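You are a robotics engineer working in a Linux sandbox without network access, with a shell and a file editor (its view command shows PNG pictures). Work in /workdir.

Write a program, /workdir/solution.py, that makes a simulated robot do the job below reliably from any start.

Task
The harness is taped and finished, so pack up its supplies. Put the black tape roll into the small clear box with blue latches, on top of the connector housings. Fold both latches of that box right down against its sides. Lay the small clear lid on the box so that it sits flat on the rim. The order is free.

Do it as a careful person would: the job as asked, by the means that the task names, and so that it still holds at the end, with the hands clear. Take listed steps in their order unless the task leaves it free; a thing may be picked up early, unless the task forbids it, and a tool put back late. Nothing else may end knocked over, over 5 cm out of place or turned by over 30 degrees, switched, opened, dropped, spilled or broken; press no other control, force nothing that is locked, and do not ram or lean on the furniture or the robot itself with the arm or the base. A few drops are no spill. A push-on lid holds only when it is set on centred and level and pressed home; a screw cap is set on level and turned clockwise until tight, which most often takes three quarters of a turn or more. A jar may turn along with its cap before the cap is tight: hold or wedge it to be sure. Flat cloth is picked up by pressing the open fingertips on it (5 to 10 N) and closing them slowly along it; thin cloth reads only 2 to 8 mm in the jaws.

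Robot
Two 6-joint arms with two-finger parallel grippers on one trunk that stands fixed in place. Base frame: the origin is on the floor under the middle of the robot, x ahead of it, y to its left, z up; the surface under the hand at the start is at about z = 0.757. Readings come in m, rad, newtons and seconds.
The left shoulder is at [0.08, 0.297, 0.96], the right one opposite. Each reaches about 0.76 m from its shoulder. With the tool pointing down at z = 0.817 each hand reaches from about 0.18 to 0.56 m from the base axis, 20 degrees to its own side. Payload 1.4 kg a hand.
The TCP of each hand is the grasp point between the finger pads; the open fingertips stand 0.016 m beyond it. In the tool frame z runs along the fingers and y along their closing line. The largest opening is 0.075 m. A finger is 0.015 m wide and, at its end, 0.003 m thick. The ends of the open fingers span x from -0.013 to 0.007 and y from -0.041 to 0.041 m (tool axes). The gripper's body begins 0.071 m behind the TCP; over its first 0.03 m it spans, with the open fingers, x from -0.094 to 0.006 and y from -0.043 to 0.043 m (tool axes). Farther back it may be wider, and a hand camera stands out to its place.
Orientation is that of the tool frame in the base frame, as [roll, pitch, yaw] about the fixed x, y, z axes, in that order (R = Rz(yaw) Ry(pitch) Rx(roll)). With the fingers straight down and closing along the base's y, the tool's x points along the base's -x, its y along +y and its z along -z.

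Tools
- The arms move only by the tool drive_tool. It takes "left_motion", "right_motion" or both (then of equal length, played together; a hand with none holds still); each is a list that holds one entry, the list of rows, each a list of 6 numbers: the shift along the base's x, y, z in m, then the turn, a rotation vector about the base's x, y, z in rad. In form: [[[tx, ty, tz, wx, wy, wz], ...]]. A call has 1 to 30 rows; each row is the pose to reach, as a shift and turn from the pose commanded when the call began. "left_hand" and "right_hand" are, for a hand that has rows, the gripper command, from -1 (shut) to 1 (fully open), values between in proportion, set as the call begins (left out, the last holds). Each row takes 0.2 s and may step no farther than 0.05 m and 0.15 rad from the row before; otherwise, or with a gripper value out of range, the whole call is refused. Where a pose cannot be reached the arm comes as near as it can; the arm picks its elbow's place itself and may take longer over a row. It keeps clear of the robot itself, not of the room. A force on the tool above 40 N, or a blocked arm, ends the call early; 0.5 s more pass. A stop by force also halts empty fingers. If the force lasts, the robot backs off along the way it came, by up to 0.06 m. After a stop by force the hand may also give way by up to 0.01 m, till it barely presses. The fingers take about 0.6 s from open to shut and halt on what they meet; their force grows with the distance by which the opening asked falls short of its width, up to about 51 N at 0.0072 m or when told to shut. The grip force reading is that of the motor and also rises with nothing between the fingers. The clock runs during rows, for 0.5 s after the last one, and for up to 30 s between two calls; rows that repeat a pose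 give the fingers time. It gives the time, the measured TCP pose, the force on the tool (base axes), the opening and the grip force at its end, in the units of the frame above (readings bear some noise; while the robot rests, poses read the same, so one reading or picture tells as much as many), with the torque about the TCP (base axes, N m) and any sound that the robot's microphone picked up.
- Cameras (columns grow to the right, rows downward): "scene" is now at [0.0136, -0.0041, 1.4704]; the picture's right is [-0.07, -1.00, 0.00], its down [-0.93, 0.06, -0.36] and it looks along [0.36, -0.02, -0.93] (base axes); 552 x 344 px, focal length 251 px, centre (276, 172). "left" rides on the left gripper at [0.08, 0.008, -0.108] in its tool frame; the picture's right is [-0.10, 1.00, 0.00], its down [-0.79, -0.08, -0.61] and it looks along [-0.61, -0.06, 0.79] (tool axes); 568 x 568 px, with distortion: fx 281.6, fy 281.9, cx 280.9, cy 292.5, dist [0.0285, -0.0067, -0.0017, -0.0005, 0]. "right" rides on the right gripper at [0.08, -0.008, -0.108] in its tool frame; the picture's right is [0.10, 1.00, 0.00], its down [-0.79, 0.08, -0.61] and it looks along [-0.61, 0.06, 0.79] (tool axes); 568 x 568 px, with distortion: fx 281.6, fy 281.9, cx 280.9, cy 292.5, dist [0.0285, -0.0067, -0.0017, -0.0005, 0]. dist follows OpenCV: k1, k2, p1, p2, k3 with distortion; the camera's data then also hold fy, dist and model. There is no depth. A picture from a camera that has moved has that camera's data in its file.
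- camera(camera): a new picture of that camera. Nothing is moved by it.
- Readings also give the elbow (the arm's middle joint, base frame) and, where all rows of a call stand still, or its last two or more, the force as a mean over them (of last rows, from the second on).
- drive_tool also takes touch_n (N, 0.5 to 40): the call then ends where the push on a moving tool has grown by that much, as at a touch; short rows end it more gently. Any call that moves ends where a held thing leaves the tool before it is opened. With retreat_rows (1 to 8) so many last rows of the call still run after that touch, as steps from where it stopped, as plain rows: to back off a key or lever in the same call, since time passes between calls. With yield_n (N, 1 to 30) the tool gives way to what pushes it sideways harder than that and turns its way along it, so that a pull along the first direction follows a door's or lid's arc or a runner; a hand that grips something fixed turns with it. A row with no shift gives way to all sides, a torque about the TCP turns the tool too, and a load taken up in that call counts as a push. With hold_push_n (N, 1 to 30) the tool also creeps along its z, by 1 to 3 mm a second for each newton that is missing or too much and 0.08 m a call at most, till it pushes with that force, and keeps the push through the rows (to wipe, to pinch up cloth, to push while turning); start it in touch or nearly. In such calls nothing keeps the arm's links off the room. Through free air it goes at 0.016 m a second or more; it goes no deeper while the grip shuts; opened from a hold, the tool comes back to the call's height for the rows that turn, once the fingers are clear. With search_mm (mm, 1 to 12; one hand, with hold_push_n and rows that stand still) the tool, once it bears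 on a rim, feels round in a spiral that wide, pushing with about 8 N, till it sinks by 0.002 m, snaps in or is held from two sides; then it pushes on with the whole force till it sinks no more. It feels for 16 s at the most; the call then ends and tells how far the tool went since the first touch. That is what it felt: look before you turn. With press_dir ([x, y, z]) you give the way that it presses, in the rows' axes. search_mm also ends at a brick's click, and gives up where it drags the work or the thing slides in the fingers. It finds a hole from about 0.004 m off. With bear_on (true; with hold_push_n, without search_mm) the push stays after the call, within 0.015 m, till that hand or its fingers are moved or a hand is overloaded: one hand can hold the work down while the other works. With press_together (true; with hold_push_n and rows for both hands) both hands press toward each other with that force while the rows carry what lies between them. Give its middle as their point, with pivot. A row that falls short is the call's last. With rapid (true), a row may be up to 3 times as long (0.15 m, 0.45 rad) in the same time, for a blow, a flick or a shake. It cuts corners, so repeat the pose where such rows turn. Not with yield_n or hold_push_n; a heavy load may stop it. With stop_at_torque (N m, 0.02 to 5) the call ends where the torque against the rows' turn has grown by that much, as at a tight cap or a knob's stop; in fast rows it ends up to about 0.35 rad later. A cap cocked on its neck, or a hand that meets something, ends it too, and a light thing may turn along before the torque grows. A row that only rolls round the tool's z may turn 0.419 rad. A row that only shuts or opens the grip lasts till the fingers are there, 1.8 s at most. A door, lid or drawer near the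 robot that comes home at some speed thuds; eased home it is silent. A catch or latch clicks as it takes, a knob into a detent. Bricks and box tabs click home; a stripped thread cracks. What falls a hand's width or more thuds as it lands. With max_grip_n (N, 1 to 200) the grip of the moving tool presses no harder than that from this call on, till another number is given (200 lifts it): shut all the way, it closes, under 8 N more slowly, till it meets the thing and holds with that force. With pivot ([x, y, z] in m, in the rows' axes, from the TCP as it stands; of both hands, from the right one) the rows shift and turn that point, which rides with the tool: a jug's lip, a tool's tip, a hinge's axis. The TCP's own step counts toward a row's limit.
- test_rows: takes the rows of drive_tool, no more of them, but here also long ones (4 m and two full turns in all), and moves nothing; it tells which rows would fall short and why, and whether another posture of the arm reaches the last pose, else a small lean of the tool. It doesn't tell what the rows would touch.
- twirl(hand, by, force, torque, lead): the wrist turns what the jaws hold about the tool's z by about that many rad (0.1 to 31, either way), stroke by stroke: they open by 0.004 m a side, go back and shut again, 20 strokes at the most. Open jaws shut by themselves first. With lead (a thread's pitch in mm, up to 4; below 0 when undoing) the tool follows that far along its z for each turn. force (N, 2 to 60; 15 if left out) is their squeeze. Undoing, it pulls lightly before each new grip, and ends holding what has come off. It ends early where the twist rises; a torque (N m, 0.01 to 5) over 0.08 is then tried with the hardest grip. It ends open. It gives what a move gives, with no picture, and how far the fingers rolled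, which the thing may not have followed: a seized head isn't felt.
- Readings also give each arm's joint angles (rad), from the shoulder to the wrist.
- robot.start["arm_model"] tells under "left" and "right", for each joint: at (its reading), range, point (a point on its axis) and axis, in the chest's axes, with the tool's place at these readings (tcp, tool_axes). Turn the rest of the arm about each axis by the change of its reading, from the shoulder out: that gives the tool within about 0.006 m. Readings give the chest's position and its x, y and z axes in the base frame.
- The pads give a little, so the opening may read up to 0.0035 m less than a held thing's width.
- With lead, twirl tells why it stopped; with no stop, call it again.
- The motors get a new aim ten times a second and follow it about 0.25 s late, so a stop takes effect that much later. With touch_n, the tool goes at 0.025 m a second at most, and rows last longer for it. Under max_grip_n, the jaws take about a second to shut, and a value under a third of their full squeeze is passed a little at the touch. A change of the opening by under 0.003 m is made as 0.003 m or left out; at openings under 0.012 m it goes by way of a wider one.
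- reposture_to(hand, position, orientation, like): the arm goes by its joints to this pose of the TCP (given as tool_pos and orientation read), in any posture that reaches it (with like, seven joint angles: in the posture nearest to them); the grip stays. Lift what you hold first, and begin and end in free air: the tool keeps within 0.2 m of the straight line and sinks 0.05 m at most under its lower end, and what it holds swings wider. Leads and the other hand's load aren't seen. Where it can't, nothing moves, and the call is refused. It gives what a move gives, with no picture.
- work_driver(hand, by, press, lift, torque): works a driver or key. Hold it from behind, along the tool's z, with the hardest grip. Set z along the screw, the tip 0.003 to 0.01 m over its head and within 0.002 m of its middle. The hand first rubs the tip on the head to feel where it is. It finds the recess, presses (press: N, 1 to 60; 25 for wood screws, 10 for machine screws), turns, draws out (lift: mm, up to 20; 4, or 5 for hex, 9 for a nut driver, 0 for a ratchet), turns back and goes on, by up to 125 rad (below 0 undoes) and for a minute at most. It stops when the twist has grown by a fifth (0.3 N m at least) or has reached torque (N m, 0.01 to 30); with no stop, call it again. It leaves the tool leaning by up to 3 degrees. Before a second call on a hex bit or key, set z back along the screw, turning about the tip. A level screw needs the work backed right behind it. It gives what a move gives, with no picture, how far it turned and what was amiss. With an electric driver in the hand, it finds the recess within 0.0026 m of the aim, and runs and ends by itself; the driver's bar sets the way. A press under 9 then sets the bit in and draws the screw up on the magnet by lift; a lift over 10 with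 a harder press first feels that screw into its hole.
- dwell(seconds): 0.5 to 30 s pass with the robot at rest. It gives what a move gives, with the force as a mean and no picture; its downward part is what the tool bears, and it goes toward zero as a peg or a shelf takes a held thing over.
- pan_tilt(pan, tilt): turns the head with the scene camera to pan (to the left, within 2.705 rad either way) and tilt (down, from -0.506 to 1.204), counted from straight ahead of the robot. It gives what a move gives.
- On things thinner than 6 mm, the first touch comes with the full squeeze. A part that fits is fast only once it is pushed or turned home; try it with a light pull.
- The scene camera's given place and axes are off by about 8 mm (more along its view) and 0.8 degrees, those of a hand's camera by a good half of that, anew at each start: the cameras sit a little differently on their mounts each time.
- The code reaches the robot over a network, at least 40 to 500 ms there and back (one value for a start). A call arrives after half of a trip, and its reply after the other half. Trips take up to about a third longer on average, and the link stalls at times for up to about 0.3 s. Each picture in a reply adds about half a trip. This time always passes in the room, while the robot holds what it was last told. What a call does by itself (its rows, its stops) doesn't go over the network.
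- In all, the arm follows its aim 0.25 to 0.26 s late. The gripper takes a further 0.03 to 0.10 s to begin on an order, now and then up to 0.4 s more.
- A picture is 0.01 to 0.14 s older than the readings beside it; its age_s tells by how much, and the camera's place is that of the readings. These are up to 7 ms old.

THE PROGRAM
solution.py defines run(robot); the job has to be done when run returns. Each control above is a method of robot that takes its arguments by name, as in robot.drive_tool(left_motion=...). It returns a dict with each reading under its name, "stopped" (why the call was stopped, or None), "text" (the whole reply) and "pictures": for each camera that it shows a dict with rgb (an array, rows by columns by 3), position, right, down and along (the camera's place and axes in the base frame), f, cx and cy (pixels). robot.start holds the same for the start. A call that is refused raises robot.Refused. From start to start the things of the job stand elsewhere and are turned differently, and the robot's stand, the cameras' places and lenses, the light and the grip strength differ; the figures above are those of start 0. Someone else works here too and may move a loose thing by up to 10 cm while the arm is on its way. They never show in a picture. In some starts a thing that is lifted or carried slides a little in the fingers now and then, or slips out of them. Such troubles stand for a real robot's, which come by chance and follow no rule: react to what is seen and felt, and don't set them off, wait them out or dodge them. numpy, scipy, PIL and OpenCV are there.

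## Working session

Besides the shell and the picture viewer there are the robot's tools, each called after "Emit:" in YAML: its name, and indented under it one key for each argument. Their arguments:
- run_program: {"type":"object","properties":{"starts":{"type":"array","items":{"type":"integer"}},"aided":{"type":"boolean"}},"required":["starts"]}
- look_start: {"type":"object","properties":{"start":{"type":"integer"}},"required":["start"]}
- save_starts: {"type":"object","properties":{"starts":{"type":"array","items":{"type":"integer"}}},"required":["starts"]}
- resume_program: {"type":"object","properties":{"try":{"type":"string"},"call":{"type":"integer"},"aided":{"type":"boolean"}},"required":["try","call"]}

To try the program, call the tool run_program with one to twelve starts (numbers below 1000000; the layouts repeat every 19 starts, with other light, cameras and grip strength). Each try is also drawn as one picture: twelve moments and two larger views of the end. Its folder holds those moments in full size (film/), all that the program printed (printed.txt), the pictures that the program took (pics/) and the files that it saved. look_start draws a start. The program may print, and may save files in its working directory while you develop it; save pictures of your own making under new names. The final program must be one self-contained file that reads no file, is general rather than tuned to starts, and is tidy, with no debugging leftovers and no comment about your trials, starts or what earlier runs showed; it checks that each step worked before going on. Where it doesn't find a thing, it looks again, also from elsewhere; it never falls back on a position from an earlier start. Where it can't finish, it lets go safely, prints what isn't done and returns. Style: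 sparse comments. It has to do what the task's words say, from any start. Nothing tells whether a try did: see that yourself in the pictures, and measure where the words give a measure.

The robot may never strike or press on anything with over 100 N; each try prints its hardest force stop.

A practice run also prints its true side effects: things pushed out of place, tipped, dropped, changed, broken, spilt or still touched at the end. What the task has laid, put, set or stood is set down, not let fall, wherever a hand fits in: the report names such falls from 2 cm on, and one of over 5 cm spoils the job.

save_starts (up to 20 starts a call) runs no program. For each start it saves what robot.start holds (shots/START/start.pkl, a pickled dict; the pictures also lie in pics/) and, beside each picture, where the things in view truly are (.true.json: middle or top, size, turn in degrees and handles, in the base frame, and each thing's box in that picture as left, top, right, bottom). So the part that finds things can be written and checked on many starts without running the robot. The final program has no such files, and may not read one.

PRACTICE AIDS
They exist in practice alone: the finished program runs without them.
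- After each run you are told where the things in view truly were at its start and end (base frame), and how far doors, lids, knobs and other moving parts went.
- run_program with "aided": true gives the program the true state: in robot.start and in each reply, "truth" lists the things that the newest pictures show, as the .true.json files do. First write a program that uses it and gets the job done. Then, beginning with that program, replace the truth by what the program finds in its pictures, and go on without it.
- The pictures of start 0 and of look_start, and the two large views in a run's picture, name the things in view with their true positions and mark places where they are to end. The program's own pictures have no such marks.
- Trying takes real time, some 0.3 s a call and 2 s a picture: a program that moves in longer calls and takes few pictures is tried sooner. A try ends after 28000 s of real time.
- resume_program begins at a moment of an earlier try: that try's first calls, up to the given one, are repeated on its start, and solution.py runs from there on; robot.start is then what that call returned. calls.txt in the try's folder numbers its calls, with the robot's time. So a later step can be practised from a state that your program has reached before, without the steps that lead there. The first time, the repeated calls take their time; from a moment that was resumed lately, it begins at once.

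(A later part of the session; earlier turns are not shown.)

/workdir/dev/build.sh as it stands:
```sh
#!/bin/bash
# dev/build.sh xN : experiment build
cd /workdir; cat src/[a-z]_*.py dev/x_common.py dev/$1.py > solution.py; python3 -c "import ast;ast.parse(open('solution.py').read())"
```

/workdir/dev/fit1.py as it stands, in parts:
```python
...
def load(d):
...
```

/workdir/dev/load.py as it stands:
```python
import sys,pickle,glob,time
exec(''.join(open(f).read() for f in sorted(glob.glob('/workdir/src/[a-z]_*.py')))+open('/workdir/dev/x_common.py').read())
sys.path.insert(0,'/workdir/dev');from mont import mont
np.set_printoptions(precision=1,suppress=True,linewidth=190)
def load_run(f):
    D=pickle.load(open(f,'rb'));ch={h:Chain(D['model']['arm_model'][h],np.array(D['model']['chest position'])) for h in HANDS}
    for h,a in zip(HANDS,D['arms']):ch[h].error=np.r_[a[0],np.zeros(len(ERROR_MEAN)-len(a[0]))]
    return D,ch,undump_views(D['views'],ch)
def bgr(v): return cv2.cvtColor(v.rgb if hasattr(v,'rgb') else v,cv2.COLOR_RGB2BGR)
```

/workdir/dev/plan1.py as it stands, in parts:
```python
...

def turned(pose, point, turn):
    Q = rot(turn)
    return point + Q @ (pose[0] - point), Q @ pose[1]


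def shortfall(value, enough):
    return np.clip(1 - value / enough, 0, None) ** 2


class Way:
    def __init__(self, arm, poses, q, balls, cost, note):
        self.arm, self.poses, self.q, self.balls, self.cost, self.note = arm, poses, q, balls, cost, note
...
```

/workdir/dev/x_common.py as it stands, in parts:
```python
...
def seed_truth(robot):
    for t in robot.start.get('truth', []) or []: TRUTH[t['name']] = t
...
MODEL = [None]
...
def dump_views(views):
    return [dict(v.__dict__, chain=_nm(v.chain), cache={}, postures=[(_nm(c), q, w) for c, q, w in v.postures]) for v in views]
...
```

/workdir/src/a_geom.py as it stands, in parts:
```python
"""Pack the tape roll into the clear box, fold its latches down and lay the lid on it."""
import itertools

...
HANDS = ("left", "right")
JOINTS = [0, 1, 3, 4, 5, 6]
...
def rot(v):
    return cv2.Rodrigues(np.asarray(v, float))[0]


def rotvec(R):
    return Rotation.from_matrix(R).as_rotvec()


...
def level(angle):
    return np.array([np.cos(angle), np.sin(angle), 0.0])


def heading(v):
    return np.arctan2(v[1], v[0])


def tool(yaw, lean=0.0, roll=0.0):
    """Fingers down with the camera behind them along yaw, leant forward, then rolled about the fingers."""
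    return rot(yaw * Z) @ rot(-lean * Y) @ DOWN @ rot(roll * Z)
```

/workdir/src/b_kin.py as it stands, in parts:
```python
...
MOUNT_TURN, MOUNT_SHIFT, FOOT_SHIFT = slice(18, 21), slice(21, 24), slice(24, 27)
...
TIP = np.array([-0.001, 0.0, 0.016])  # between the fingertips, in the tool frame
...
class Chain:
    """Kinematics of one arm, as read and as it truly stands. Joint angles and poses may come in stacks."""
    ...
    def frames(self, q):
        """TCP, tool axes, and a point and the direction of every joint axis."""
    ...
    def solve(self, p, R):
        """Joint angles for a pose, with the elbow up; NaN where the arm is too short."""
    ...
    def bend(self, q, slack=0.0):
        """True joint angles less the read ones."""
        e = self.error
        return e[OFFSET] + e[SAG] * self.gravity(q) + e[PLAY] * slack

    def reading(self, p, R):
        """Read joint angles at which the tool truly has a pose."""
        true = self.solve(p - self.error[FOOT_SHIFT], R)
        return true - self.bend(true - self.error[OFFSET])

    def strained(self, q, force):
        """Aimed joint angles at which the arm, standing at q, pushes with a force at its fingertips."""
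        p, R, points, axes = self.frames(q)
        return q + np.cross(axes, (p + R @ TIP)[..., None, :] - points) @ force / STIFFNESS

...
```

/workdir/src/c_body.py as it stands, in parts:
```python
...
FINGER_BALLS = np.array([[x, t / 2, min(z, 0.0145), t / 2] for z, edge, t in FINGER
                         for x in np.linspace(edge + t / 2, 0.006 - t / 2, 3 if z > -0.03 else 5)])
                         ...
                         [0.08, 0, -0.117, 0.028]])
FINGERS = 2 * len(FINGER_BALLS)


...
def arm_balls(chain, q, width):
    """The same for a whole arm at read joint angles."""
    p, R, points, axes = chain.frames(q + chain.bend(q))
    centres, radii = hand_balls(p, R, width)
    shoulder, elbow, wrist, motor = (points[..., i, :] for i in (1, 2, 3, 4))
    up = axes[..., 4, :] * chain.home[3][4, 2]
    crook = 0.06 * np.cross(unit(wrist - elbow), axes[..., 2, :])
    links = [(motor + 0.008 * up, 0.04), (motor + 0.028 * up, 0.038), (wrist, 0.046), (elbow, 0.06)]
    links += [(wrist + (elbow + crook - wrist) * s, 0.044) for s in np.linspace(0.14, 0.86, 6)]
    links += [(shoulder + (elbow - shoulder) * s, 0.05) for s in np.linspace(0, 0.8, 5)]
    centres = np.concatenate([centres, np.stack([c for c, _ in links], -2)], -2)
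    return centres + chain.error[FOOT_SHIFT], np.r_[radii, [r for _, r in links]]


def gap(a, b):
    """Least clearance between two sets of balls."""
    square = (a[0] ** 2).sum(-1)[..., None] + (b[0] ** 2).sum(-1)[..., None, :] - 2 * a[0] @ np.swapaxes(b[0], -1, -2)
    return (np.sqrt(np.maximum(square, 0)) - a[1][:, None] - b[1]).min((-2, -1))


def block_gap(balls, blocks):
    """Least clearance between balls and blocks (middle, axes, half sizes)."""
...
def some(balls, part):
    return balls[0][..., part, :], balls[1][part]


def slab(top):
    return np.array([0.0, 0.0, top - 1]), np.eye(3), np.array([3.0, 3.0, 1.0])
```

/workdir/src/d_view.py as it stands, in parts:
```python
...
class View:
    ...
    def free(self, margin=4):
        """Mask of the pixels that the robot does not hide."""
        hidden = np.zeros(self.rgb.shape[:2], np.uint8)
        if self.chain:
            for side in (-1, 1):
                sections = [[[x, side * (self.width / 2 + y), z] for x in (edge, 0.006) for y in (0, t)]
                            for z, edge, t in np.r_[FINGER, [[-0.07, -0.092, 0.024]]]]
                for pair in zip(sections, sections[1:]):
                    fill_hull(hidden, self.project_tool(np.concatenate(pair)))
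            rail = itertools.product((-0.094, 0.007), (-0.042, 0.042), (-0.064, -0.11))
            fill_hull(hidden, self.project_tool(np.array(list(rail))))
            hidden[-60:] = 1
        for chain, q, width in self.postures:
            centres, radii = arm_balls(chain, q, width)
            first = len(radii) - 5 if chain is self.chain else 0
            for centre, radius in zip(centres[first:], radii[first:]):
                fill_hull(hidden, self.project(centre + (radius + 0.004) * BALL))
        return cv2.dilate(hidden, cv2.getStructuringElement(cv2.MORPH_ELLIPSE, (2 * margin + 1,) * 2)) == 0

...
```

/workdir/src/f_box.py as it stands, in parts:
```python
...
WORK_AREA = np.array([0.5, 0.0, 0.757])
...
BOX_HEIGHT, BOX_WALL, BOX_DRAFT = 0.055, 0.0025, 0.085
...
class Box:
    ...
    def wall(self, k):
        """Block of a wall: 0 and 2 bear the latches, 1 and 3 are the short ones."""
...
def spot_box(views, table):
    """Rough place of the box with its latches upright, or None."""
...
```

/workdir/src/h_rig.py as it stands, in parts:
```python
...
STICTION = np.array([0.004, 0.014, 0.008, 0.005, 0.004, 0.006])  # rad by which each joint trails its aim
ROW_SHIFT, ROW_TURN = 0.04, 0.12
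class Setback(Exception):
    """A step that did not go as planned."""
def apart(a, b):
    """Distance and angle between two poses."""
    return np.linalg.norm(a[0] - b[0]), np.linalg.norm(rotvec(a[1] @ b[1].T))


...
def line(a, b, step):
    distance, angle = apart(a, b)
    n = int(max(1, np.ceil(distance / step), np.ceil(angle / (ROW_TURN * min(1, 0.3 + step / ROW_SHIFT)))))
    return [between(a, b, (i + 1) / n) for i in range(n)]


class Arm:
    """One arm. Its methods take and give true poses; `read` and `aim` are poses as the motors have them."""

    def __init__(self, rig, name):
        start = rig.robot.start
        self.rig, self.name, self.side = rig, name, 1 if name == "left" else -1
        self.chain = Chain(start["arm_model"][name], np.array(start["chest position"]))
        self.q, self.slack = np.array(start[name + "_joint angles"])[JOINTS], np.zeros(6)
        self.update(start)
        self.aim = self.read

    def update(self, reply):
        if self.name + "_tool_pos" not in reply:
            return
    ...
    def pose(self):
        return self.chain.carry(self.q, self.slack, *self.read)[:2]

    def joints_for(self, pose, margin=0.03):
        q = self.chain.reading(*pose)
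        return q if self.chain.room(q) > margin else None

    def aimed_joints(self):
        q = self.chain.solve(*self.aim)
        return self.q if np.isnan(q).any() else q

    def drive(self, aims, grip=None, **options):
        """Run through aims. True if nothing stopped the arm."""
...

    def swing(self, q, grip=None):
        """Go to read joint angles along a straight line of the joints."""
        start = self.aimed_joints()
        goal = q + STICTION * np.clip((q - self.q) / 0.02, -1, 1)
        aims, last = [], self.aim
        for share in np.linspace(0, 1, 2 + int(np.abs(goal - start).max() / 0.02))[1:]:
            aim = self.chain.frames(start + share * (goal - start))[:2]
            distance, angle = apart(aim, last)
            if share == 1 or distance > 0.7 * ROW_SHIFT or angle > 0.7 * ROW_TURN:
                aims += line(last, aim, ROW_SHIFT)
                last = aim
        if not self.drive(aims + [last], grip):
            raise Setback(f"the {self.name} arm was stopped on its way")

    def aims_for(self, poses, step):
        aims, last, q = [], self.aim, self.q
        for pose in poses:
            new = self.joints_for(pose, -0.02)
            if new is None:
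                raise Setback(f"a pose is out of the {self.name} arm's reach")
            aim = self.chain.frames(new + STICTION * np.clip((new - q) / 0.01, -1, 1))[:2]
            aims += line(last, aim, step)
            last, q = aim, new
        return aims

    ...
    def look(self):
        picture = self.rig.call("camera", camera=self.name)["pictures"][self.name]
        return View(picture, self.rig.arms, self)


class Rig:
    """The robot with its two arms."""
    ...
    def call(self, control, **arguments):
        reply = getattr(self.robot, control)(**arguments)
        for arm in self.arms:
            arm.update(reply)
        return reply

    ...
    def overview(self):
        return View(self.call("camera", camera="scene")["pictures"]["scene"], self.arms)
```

```bash
cd /workdir && python3 - <<'EOF'
import json,pickle
for s in [0,19,38,57,76,95,114,1,20,39,58,77,2,21,40,59,3,22,41,4,23]:
    th={}
    for c in ['scene','left','right']:
        for t in json.load(open(f'shots/{s}/pics/000_{c}.true.json'))['things']: th.setdefault(t['name'],t)
    d=pickle.load(open(f'shots/{s}/start.pkl','rb'))
    g=lambda n,*k:' '.join(str(th[n].get(x)) for x in k) if n in th else '-'
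    print(s,s%19,'box',g('small parts box','centre','yaw','size'),'L',g('left latch of the small parts box','now'),g('right latch of the small parts box','now'),'lid',g('small box lid','centre','yaw','size','tilt'),'tape',g('insulating tape','centre','size','tilt'))
EOF
```

```text
0 0 box [0.461, 0.145, 0.785] -126.0 [0.115, 0.15, 0.055] L 180.0 180.0 lid [0.388, -0.03, 0.767] 120.0 [0.121, 0.156, 0.02] 0 tape [0.48, -0.212, 0.766] [0.059, 0.059, 0.018] 0
19 0 box [0.461, 0.145, 0.785] -126.0 [0.115, 0.15, 0.055] L 180.0 180.0 lid [0.388, -0.03, 0.767] 120.0 [0.121, 0.156, 0.02] 0 tape [0.48, -0.212, 0.766] [0.059, 0.059, 0.018] 0
38 0 box [0.461, 0.145, 0.785] -126.0 [0.115, 0.15, 0.055] L 180.0 180.0 lid [0.388, -0.03, 0.767] 120.0 [0.121, 0.156, 0.02] 0 tape [0.48, -0.212, 0.766] [0.059, 0.059, 0.018] 0
57 0 box [0.461, 0.145, 0.785] -126.0 [0.115, 0.15, 0.055] L 180.0 180.0 lid [0.388, -0.03, 0.767] 120.0 [0.121, 0.156, 0.02] 0 tape -
76 0 box [0.461, 0.145, 0.785] -126.0 [0.115, 0.15, 0.055] L 180.0 180.0 lid [0.388, -0.03, 0.767] 120.0 [0.121, 0.156, 0.02] 0 tape [0.48, -0.212, 0.766] [0.059, 0.059, 0.018] 0
95 0 box [0.461, 0.145, 0.785] -126.0 [0.115, 0.15, 0.055] L 180.0 180.0 lid [0.388, -0.03, 0.767] 120.0 [0.121, 0.156, 0.02] 0 tape [0.48, -0.212, 0.766] [0.059, 0.059, 0.018] 0
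114 0 box [0.461, 0.145, 0.785] -126.0 [0.115, 0.15, 0.055] L 180.0 180.0 lid [0.388, -0.03, 0.767] 120.0 [0.121, 0.156, 0.02] 0 tape [0.48, -0.212, 0.766] [0.059, 0.059, 0.018] 0
1 1 box [0.495, 0.202, 0.789] 161.0 [0.115, 0.15, 0.055] L 180.0 180.0 lid [0.339, 0.052, 0.771] 57.0 [0.121, 0.156, 0.02] 0 tape [0.665, -0.026, 0.77] [0.059, 0.059, 0.018] 0
20 1 box [0.495, 0.202, 0.789] 161.0 [0.115, 0.15, 0.055] L 180.0 180.0 lid [0.339, 0.052, 0.771] 57.0 [0.121, 0.156, 0.02] 0 tape [0.665, -0.026, 0.77] [0.059, 0.059, 0.018] 0
39 1 box [0.495, 0.202, 0.789] 161.0 [0.115, 0.15, 0.055] L 180.0 180.0 lid [0.339, 0.052, 0.771] 57.0 [0.121, 0.156, 0.02] 0 tape [0.665, -0.026, 0.77] [0.059, 0.059, 0.018] 0
58 1 box [0.495, 0.202, 0.789] 161.0 [0.115, 0.15, 0.055] L 180.0 180.0 lid [0.339, 0.052, 0.771] 57.0 [0.121, 0.156, 0.02] 0 tape [0.665, -0.026, 0.77] [0.059, 0.059, 0.018] 0
77 1 box [0.495, 0.202, 0.789] 161.0 [0.115, 0.15, 0.055] L 180.0 180.0 lid [0.339, 0.052, 0.771] 57.0 [0.121, 0.156, 0.02] 0 tape [0.665, -0.026, 0.77] [0.059, 0.059, 0.018] 0
2 2 box [0.495, 0.106, 0.784] -129.0 [0.115, 0.15, 0.055] L 180.0 180.0 lid [0.326, -0.115, 0.767] 142.0 [0.121, 0.156, 0.02] 0 tape [0.474, -0.172, 0.765] [0.058, 0.058, 0.018] 0
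21 2 box [0.495, 0.106, 0.784] -129.0 [0.115, 0.15, 0.055] L 180.0 180.0 lid [0.326, -0.115, 0.767] 142.0 [0.121, 0.156, 0.02] 0 tape [0.474, -0.172, 0.765] [0.058, 0.058, 0.018] 0
40 2 box [0.495, 0.106, 0.784] -129.0 [0.115, 0.15, 0.055] L 180.0 180.0 lid [0.326, -0.115, 0.767] 142.0 [0.121, 0.156, 0.02] 0 tape [0.474, -0.172, 0.765] [0.058, 0.058, 0.018] 0
59 2 box [0.495, 0.106, 0.784] -129.0 [0.115, 0.15, 0.055] L 180.0 180.0 lid [0.326, -0.115, 0.767] 142.0 [0.121, 0.156, 0.02] 0 tape [0.474, -0.172, 0.765] [0.058, 0.058, 0.018] 0
3 3 box [0.545, 0.105, 0.796] 163.0 [0.115, 0.15, 0.055] L 180.0 180.0 lid [0.357, -0.04, 0.779] 84.0 [0.121, 0.156, 0.02] 0 tape [0.638, -0.168, 0.778] [0.062, 0.062, 0.019] 0
22 3 box [0.545, 0.105, 0.796] 163.0 [0.115, 0.15, 0.055] L 180.0 180.0 lid [0.357, -0.04, 0.779] 84.0 [0.121, 0.156, 0.02] 0 tape [0.638, -0.168, 0.778] [0.062, 0.062, 0.019] 0
41 3 box [0.545, 0.105, 0.796] 163.0 [0.115, 0.15, 0.055] L 180.0 180.0 lid [0.357, -0.04, 0.779] 84.0 [0.121, 0.156, 0.02] 0 tape [0.638, -0.168, 0.778] [0.062, 0.062, 0.019] 0
4 4 box [0.507, 0.088, 0.793] -65.0 [0.115, 0.15, 0.055] L 180.0 180.0 lid [0.396, -0.247, 0.775] 168.0 [0.121, 0.156, 0.02] 0 tape [0.54, -0.1, 0.775] [0.059, 0.059, 0.018] 0
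23 4 box [0.507, 0.088, 0.793] -65.0 [0.115, 0.15, 0.055] L 180.0 180.0 lid [0.396, -0.247, 0.775] 168.0 [0.121, 0.156, 0.02] 0 tape [0.54, -0.1, 0.775] [0.059, 0.059, 0.018] 0
```

```bash
cd /workdir && python3 - <<'EOF'
s=open('src/a_geom.py').read().rstrip()+'''


def turned(pose, point, turn):
    Q = rot(turn)
    return point + Q @ (pose[0] - point), Q @ pose[1]


def shifted(pose, shift):
    return pose[0] + shift, pose[1]
'''
open('src/a_geom.py','w').write(s)

s=open('src/c_body.py').read()
s=s.replace("FINGERS = 2 * len(FINGER_BALLS)\n","FINGERS, UPPER_ARM = 2 * len(FINGER_BALLS), 5  # numbers of the first and the last balls of an arm\nCHEST = np.array([0.04, 0, 0.7]), np.eye(3), np.array([0.115, 0.42, 0.2])\n").replace("np.linspace(0, 0.8, 5)","np.linspace(0, 0.8, UPPER_ARM)")
open('src/c_body.py','w').write(s)
s=open('src/d_view.py').read()
s=s.replace("len(radii) - 5 if","len(radii) - UPPER_ARM if")
open('src/d_view.py','w').write(s)

s=open('src/h_rig.py').read()
s=s.replace('''        self.update(start)
        self.aim = self.read
''','''        self.update(start)
        self.aim = self.read
        self.load = np.zeros((0, 4))  # balls in the tool frame
        self.rest = self.joints_for((np.array([0.2, 0.5 * self.side, 1.0]), tool(0.5 * self.side)))
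''')
a=s.index("    def swing(self"); b=s.index("    def aims_for(")
s=s[:a]+'''    def glide(self, *goals, pace=1.0, grip=None):
        """Move the aim through joint angles along straight lines of the joints."""
        aims, last = [], self.aim
        path = self.chain.frames(joint_path([self.aimed_joints(), *goals], 0.02 * pace))
        for i, aim in enumerate(zip(*path[:2])):
            distance, angle = apart(aim, last)
            if i == len(path[0]) - 1 or distance > 0.7 * pace * ROW_SHIFT or angle > 0.7 * pace * ROW_TURN:
                aims += line(last, aim, ROW_SHIFT)
                last = aim
        if not self.drive(aims + [last], grip):
            raise Setback(f"the {self.name} arm was stopped on its way")

    def balls(self, q):
        centres, radii = arm_balls(self.chain, q, self.width)
        p, R = self.chain.frames(q + self.chain.bend(q))[:2]
        load = (p + self.chain.error[FOOT_SHIFT])[..., None, :] + self.load[:, :3] @ np.swapaxes(R, -1, -2)
        return np.concatenate([load, centres], -2), np.r_[self.load[:, 3], radii]

    def clearance(self, q, blocks):
        other, balls = self.rig.other(self), self.balls(q)
        return np.minimum(block_gap(some(balls, slice(-UPPER_ARM)), blocks), gap(balls, other.balls(other.q)))

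    def travel(self, goal, blocks, grip=None):
        """Go to read joint angles, rising as far as it takes to keep clear of the blocks and the other arm."""
        lift = -np.eye(6)[1]
        routes = [[self.q, self.q + first * lift, *via, goal + last * lift, goal] for via in ([], [self.rest])
                  for first in (0, 0.1, 0.25, 0.5) for last in (0, 0.1, 0.25, 0.5)]
        best = -np.inf, None
        for route in sorted(routes, key=lambda route: np.abs(np.diff(route, axis=0))[:, :3].sum()):
            path = joint_path(route, 0.03)
            clear, places = self.clearance(path, blocks), self.chain.frames(path)[0]
            need = np.min([clear[i] - 0.003 + 0.25 * np.linalg.norm(places - places[i], axis=1) for i in (0, -1)], 0)
            spare = (clear - np.minimum(need, 0.04)).min()
            if spare > best[0] and self.chain.room(path).min() > min(0, self.chain.room(self.q)) - 0.01:
                best = spare, route
            if best[0] >= 0:
                break
        if best[0] < -0.015:
            raise Setback(f"there is no clear way for the {self.name} arm")
        arrival = next((goal - q for q in best[1][::-1] if (q != goal).any()), 0.0)
        self.glide(*best[1][1:-2], *best[1][-2:] + STICTION * np.clip(arrival / 0.02, -1, 1), grip=grip)

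    def push(self, q, force, pace=0.25):
        """Aim so that the fingertips, once at joint angles q, push with a force."""
        self.glide(self.chain.strained(q, force), pace=pace)

'''+s[b:]
s=s.replace('''class Arm:''','''def joint_path(route, step):
    return np.concatenate([np.linspace(a, b, 2 + int(np.abs(b - a).max() / step)) for a, b in zip(route, route[1:])])


def opening(width):
    return 2 * width / 0.075 - 1


class Arm:''')
open('src/h_rig.py','w').write(s)
EOF
cat > src/i_plan.py <<'EOF'


# ---------------------------------------------------------------- choosing poses

LEANS = np.radians(np.arange(-30, 71, 10))
Way = collections.namedtuple("Way", "cost arm poses q balls")


def shortfall(value, enough):
    return np.clip(1 - value / enough, 0, None) ** 2


def viewpoints(arm, targets, count, blocks, seed=0, height=(0.14, 0.22)):
    """A route of postures, as unlike each other as may be, from which the hand's camera sees the targets in turn."""
    rng = np.random.default_rng(seed)
    poses = []
    for target in itertools.islice(itertools.cycle(targets), 600):
        facing = heading(target - arm.chain.points[0])
        R = tool(facing + rng.uniform(-0.4, 0.4), rng.uniform(-0.2, 0.6), rng.uniform(-1.3, 1.3))
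        sight, eye = R @ [rng.uniform(-0.6, -0.3), rng.uniform(-0.25, 0.25), 1], R @ [0.08, 0, -0.108]
        poses.append((target + sight * (rng.uniform(*height) + eye[2]) / min(sight[2], -0.1) - eye, R))
    p, R = map(np.array, zip(*poses))
    q = arm.chain.reading(p, R)
    index = np.flatnonzero((arm.chain.room(q) > 0.1) & (p[:, 0] > 0.22) & (arm.side * p[:, 1] > -0.2))
    index = index[arm.clearance(q[index], blocks) > 0.04]
    if len(index) < 2 * count:
        return []
    scaled = q[index] / q[index].std(0) ** 0.7
    chosen = [0]
    while len(chosen) < count:
        novelty = np.linalg.norm(scaled[:, None] - scaled[chosen], axis=2).min(1)
        chosen.append((novelty * np.where((index - len(chosen)) % len(targets), 0.01, 1)).argmax())
    left, route = list(q[index[chosen]]), [arm.q]
    while left:
        route.append(left.pop(np.abs(left - route[-1]).max(1).argmin()))
    return route[1:]


def ways(arm, drafts, width, blocks, touched=(), force=np.zeros(3)):
    """Of the drafts (cost, poses), those that the arm can follow, best first. The fingers may meet what is touched."""
    p, R = (np.array([[pose[i] for pose in poses] for _, poses in drafts]) for i in (0, 1))
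    q = arm.chain.reading(p, R)
    room = np.minimum(arm.chain.room(q).min(1), arm.chain.room(arm.chain.strained(q[:, -1], force)) + 0.02)
    index = np.flatnonzero(room > 0.03)
    balls = arm_balls(arm.chain, q[index], width)
    fingers = block_gap(some(balls, slice(FINGERS)), blocks).min(1)
    rest = block_gap(some(balls, slice(FINGERS, -UPPER_ARM)), [*blocks, *touched]).min(1)
    cost = shortfall(room[index], 0.2) + 2 * shortfall(fingers, 0.01) + 3 * shortfall(rest, 0.03)
    found = [Way(cost[j] + drafts[i][0], arm, drafts[i][1], q[i], (balls[0][j], balls[1]))
             for j, i in enumerate(index) if fingers[j] > 0.003 and rest[j] > 0.008]
    return sorted(found, key=lambda way: way.cost)


def pinch(tip, out, tilt, flip, lean):
    """Pose with the jaws across a wall, the hand tilted outward and leant along it, its lowest corner at tip."""
    along = np.cross(Z, out)
    turn = rot(tilt * along)
    R = turn @ tool(heading(along * flip), lean)
    return tip + 0.007 * abs(np.sin(lean)) * turn[:, 2] - R @ TIP, R


def split(box, others, *touched):
    blocks = box.blocks()
    return [b for k, b in enumerate(blocks) if k not in touched] + others, [blocks[k] for k in touched]


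def wall_ways(arm, box, others, side=None, turn=0.0):
    """Ways to pinch a short wall: far from one latch to hold the box down, or else to turn the box."""
    found = []
    for k in (1, 3):
        middle, axes, half = box.wall(k)
        drafts = []
        for flip, lean, away in itertools.product((1, -1), LEANS, (-0.012, 0, 0.012, 0.024, 0.034)):
            tip = middle + (half[2] - 0.02) * axes[:, 2] - away * box.out(side or 0)
            grasp = pinch(tip, level(box.yaw + k * np.pi / 2), BOX_DRAFT, flip, lean)
            poses = [shifted(grasp, 0.035 * axes[:, 2]), grasp]
            if side is None:
                poses += [turned(pose, box.centre, turn * Z) for pose in poses[::-1]]
            drafts.append((0.3 * lean ** 2 + 15 * abs(away - (0 if side is None else 0.034)), poses))
        if side is None:
            found += [way for way in ways(arm, drafts, 0.024, others)
                      if block_gap(way.balls, split(box, [], k)[0])[:2].min() > 0.006]
        else:
            found += ways(arm, drafts, 0.024, *split(box, others, k), force=-10 * Z)
    return sorted(found, key=lambda way: way.cost)


def tilting_ways(arm, box, others, side):
    """Ways to pinch a latch that is still up and turn it outward about its hinge."""
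    out, hinge, folded = box.out(side), box.hinge(side), max(box.folded[side], 0)
    along = np.cross(Z, out)
    drafts = []
    for flip, lean, shift, lead, last in itertools.product((1, -1), LEANS, (-0.025, 0, 0.025), (0, 0.26), (1.1, 1.3)):
        grasp = pinch(hinge + shift * along - 0.003 * out + 0.008 * Z, out, 0, flip, lean)
        poses = [turned(grasp, hinge, angle * along) for angle in np.linspace(min(folded + lead, 1), last, 4)]
        poses = [shifted(poses[0], 0.03 * rot(folded * along)[:, 2]), *poses,
                 shifted(poses[-1], 0.028 * rot(last * along)[:, 2])]
        drafts.append((0.3 * lean ** 2 + 10 * abs(shift) + 2 * lead + 3 * (1.3 - last), poses))
    return ways(arm, drafts, 0.03, *split(box, others, 2 * side, 4 + side))


PRESS_WIDTH = 0.036


def pressing_ways(arm, box, others, side):
    """Ways to straddle the wall and press a latch that stands out down with the outer fingertip."""
    out, hinge = box.out(side), box.hinge(side)
    along = np.cross(Z, out)
    fold = np.clip(box.folded[side], 1.0, 2.6)
    landing = np.array([np.sin(fold), np.cos(fold)]) * 0.017 + [-0.001, 0.002]
    path = np.array([[landing[0], 0.04], landing, [0.016, -0.013]]) - [PRESS_WIDTH / 2 + 0.0015, 0]
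    drafts = []
    for flip, lean, shift, tilt in itertools.product((1, -1), LEANS, (-0.025, 0, 0.025), (0.0, 0.1, 0.25)):
        poses = [pinch(hinge + shift * along + u * out + (w + tilt * PRESS_WIDTH / 2) * Z, out, tilt, flip, lean)
                 for u, w in path]
        drafts.append((0.8 * lean ** 2 + 10 * abs(shift) + 2 * abs(tilt - 0.1), poses))
    return ways(arm, drafts, PRESS_WIDTH, *split(box, others, 2 * side, 4 + side), force=-18 * Z)


def paired(arms, work, box, others, side):
    """The best way to work on a latch with one hand, and a way to hold the box meanwhile with the other; or None."""
    least, best = np.inf, None
    for worker, holder in (arms, arms[::-1]):
        holds = wall_ways(holder, box, others, side)
        if not holds:
            continue
        balls = np.array([way.balls[0][-1] for way in holds]), holds[0].balls[1]
        costs = np.array([way.cost for way in holds])
        for way in work(worker, box, others, side)[:40]:
            if way.cost + costs[0] > least:
                break
            gaps = np.min([gap(balls, (centres, way.balls[1])) for centres in way.balls[0]], axis=0)
            total = np.where(gaps > 0.012, way.cost + costs + 3 * shortfall(gaps, 0.04), np.inf)
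            if total.min() < least:
                least, best = total.min(), (way, holds[total.argmin()])
    return best
EOF
sed -i 's/^import itertools/import collections\nimport itertools/' src/a_geom.py
cat > dev/x6.py <<'EOF'


def run(robot):
    seed_truth(robot); MODEL[0] = {k: robot.start[k] for k in ('arm_model', 'chest position')}
    rig = Rig(robot)
    blocks = [slab(WORK_AREA[2] + 0.06), CHEST]
    for arm in rig.arms:
        arm.travel(arm.rest, blocks, 1)
    rig.call('pan_tilt', pan=0, tilt=0.95)
    scene = rig.overview()
    box = spot_box([scene], WORK_AREA[2])
    middle = box.centre if box else WORK_AREA
    views = []
    for arm, targets, n in ((rig.left, [middle, middle, WORK_AREA + [-0.1, 0, 0]], 12), (rig.right, [middle, WORK_AREA + [-0.12, -0.13, 0], WORK_AREA + [0.07, -0.2, 0]], 15)):
        for q in viewpoints(arm, targets, n, blocks):
            arm.travel(q, blocks); views.append(arm.look())
        arm.travel(arm.rest, blocks)
    scene2 = rig.overview()
    save_state(rig, 'state.pkl', views=dump_views(views + [scene]))
    print('calls', rig.ncalls, len(views), box is not None)
EOF
cat > dev/fake.py <<'EOF'
"""Kinematic stand-in for the robot, to catch programming errors offline."""
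class Fake:
    class Refused(Exception): pass
    def __init__(s, start):
        s.start = pickle.load(open(f'/workdir/shots/{start}/start.pkl', 'rb')); s.n = 0; s.rows = 0
        s.ch = {h: Chain(s.start['arm_model'][h], np.array(s.start['chest position'])) for h in HANDS}
        s.pose = {h: (np.array(s.start[h + '_tool_pos']), Rotation.from_euler('xyz', s.start[h + '_orientation']).as_matrix()) for h in HANDS}
        s.w = {h: 0.075 for h in HANDS}
    def reply(s, **k):
        s.n += 1; r = dict(stopped=None, text='', time=0, **k)
        for h in HANDS:
            q = np.zeros(7); q[JOINTS] = s.ch[h].solve(*s.pose[h]); assert np.isfinite(q).all()
            r.update({h + '_tool_pos': s.pose[h][0], h + '_orientation': Rotation.from_matrix(s.pose[h][1]).as_euler('xyz'), h + '_joint angles': q, h + '_force': [0, 0, 0], h + '_width': s.w[h]})
        return r
    def drive_tool(s, **k):
        for h in HANDS:
            if h + '_motion' in k:
                rows = np.array(k[h + '_motion'][0]); assert 1 <= len(rows) <= 30; s.rows += len(rows)
                last = np.zeros(6)
                for row in rows:
                    assert np.linalg.norm(row[:3] - last[:3]) <= 0.05 and np.linalg.norm(rotvec(rot(row[3:]) @ rot(last[3:]).T)) <= 0.15, (row, last); last = row
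                s.pose[h] = s.pose[h][0] + last[:3], rot(last[3:]) @ s.pose[h][1]
                if h + '_hand' in k: assert -1 <= k[h + '_hand'] <= 1; s.w[h] = max((k[h + '_hand'] + 1) / 2 * 0.075, 0.0025)
        return s.reply()
    def camera(s, camera): return s.reply(pictures={camera: s.start['pictures'][camera]})
    def pan_tilt(s, **k): return s.reply()
EOF
cat > dev/t17.py <<'EOF'
exec(open('dev/load.py').read());exec(open('dev/x6.py').read());exec(open('dev/fake.py').read())
save_state=lambda *a,**k:None
for s in (0,1,7):
    t=time.time();r=Fake(s);run(r);print(r.n,r.rows,time.time()-t)
EOF
export OMP_NUM_THREADS=1 OPENBLAS_NUM_THREADS=1; python3 dev/t17.py && dev/build.sh x6
```

```text
calls 65 27 True
65 385 0.6711418628692627
calls 68 27 True
68 419 0.6103870868682861
calls 65 27 True
65 366 0.5868265628814697
```

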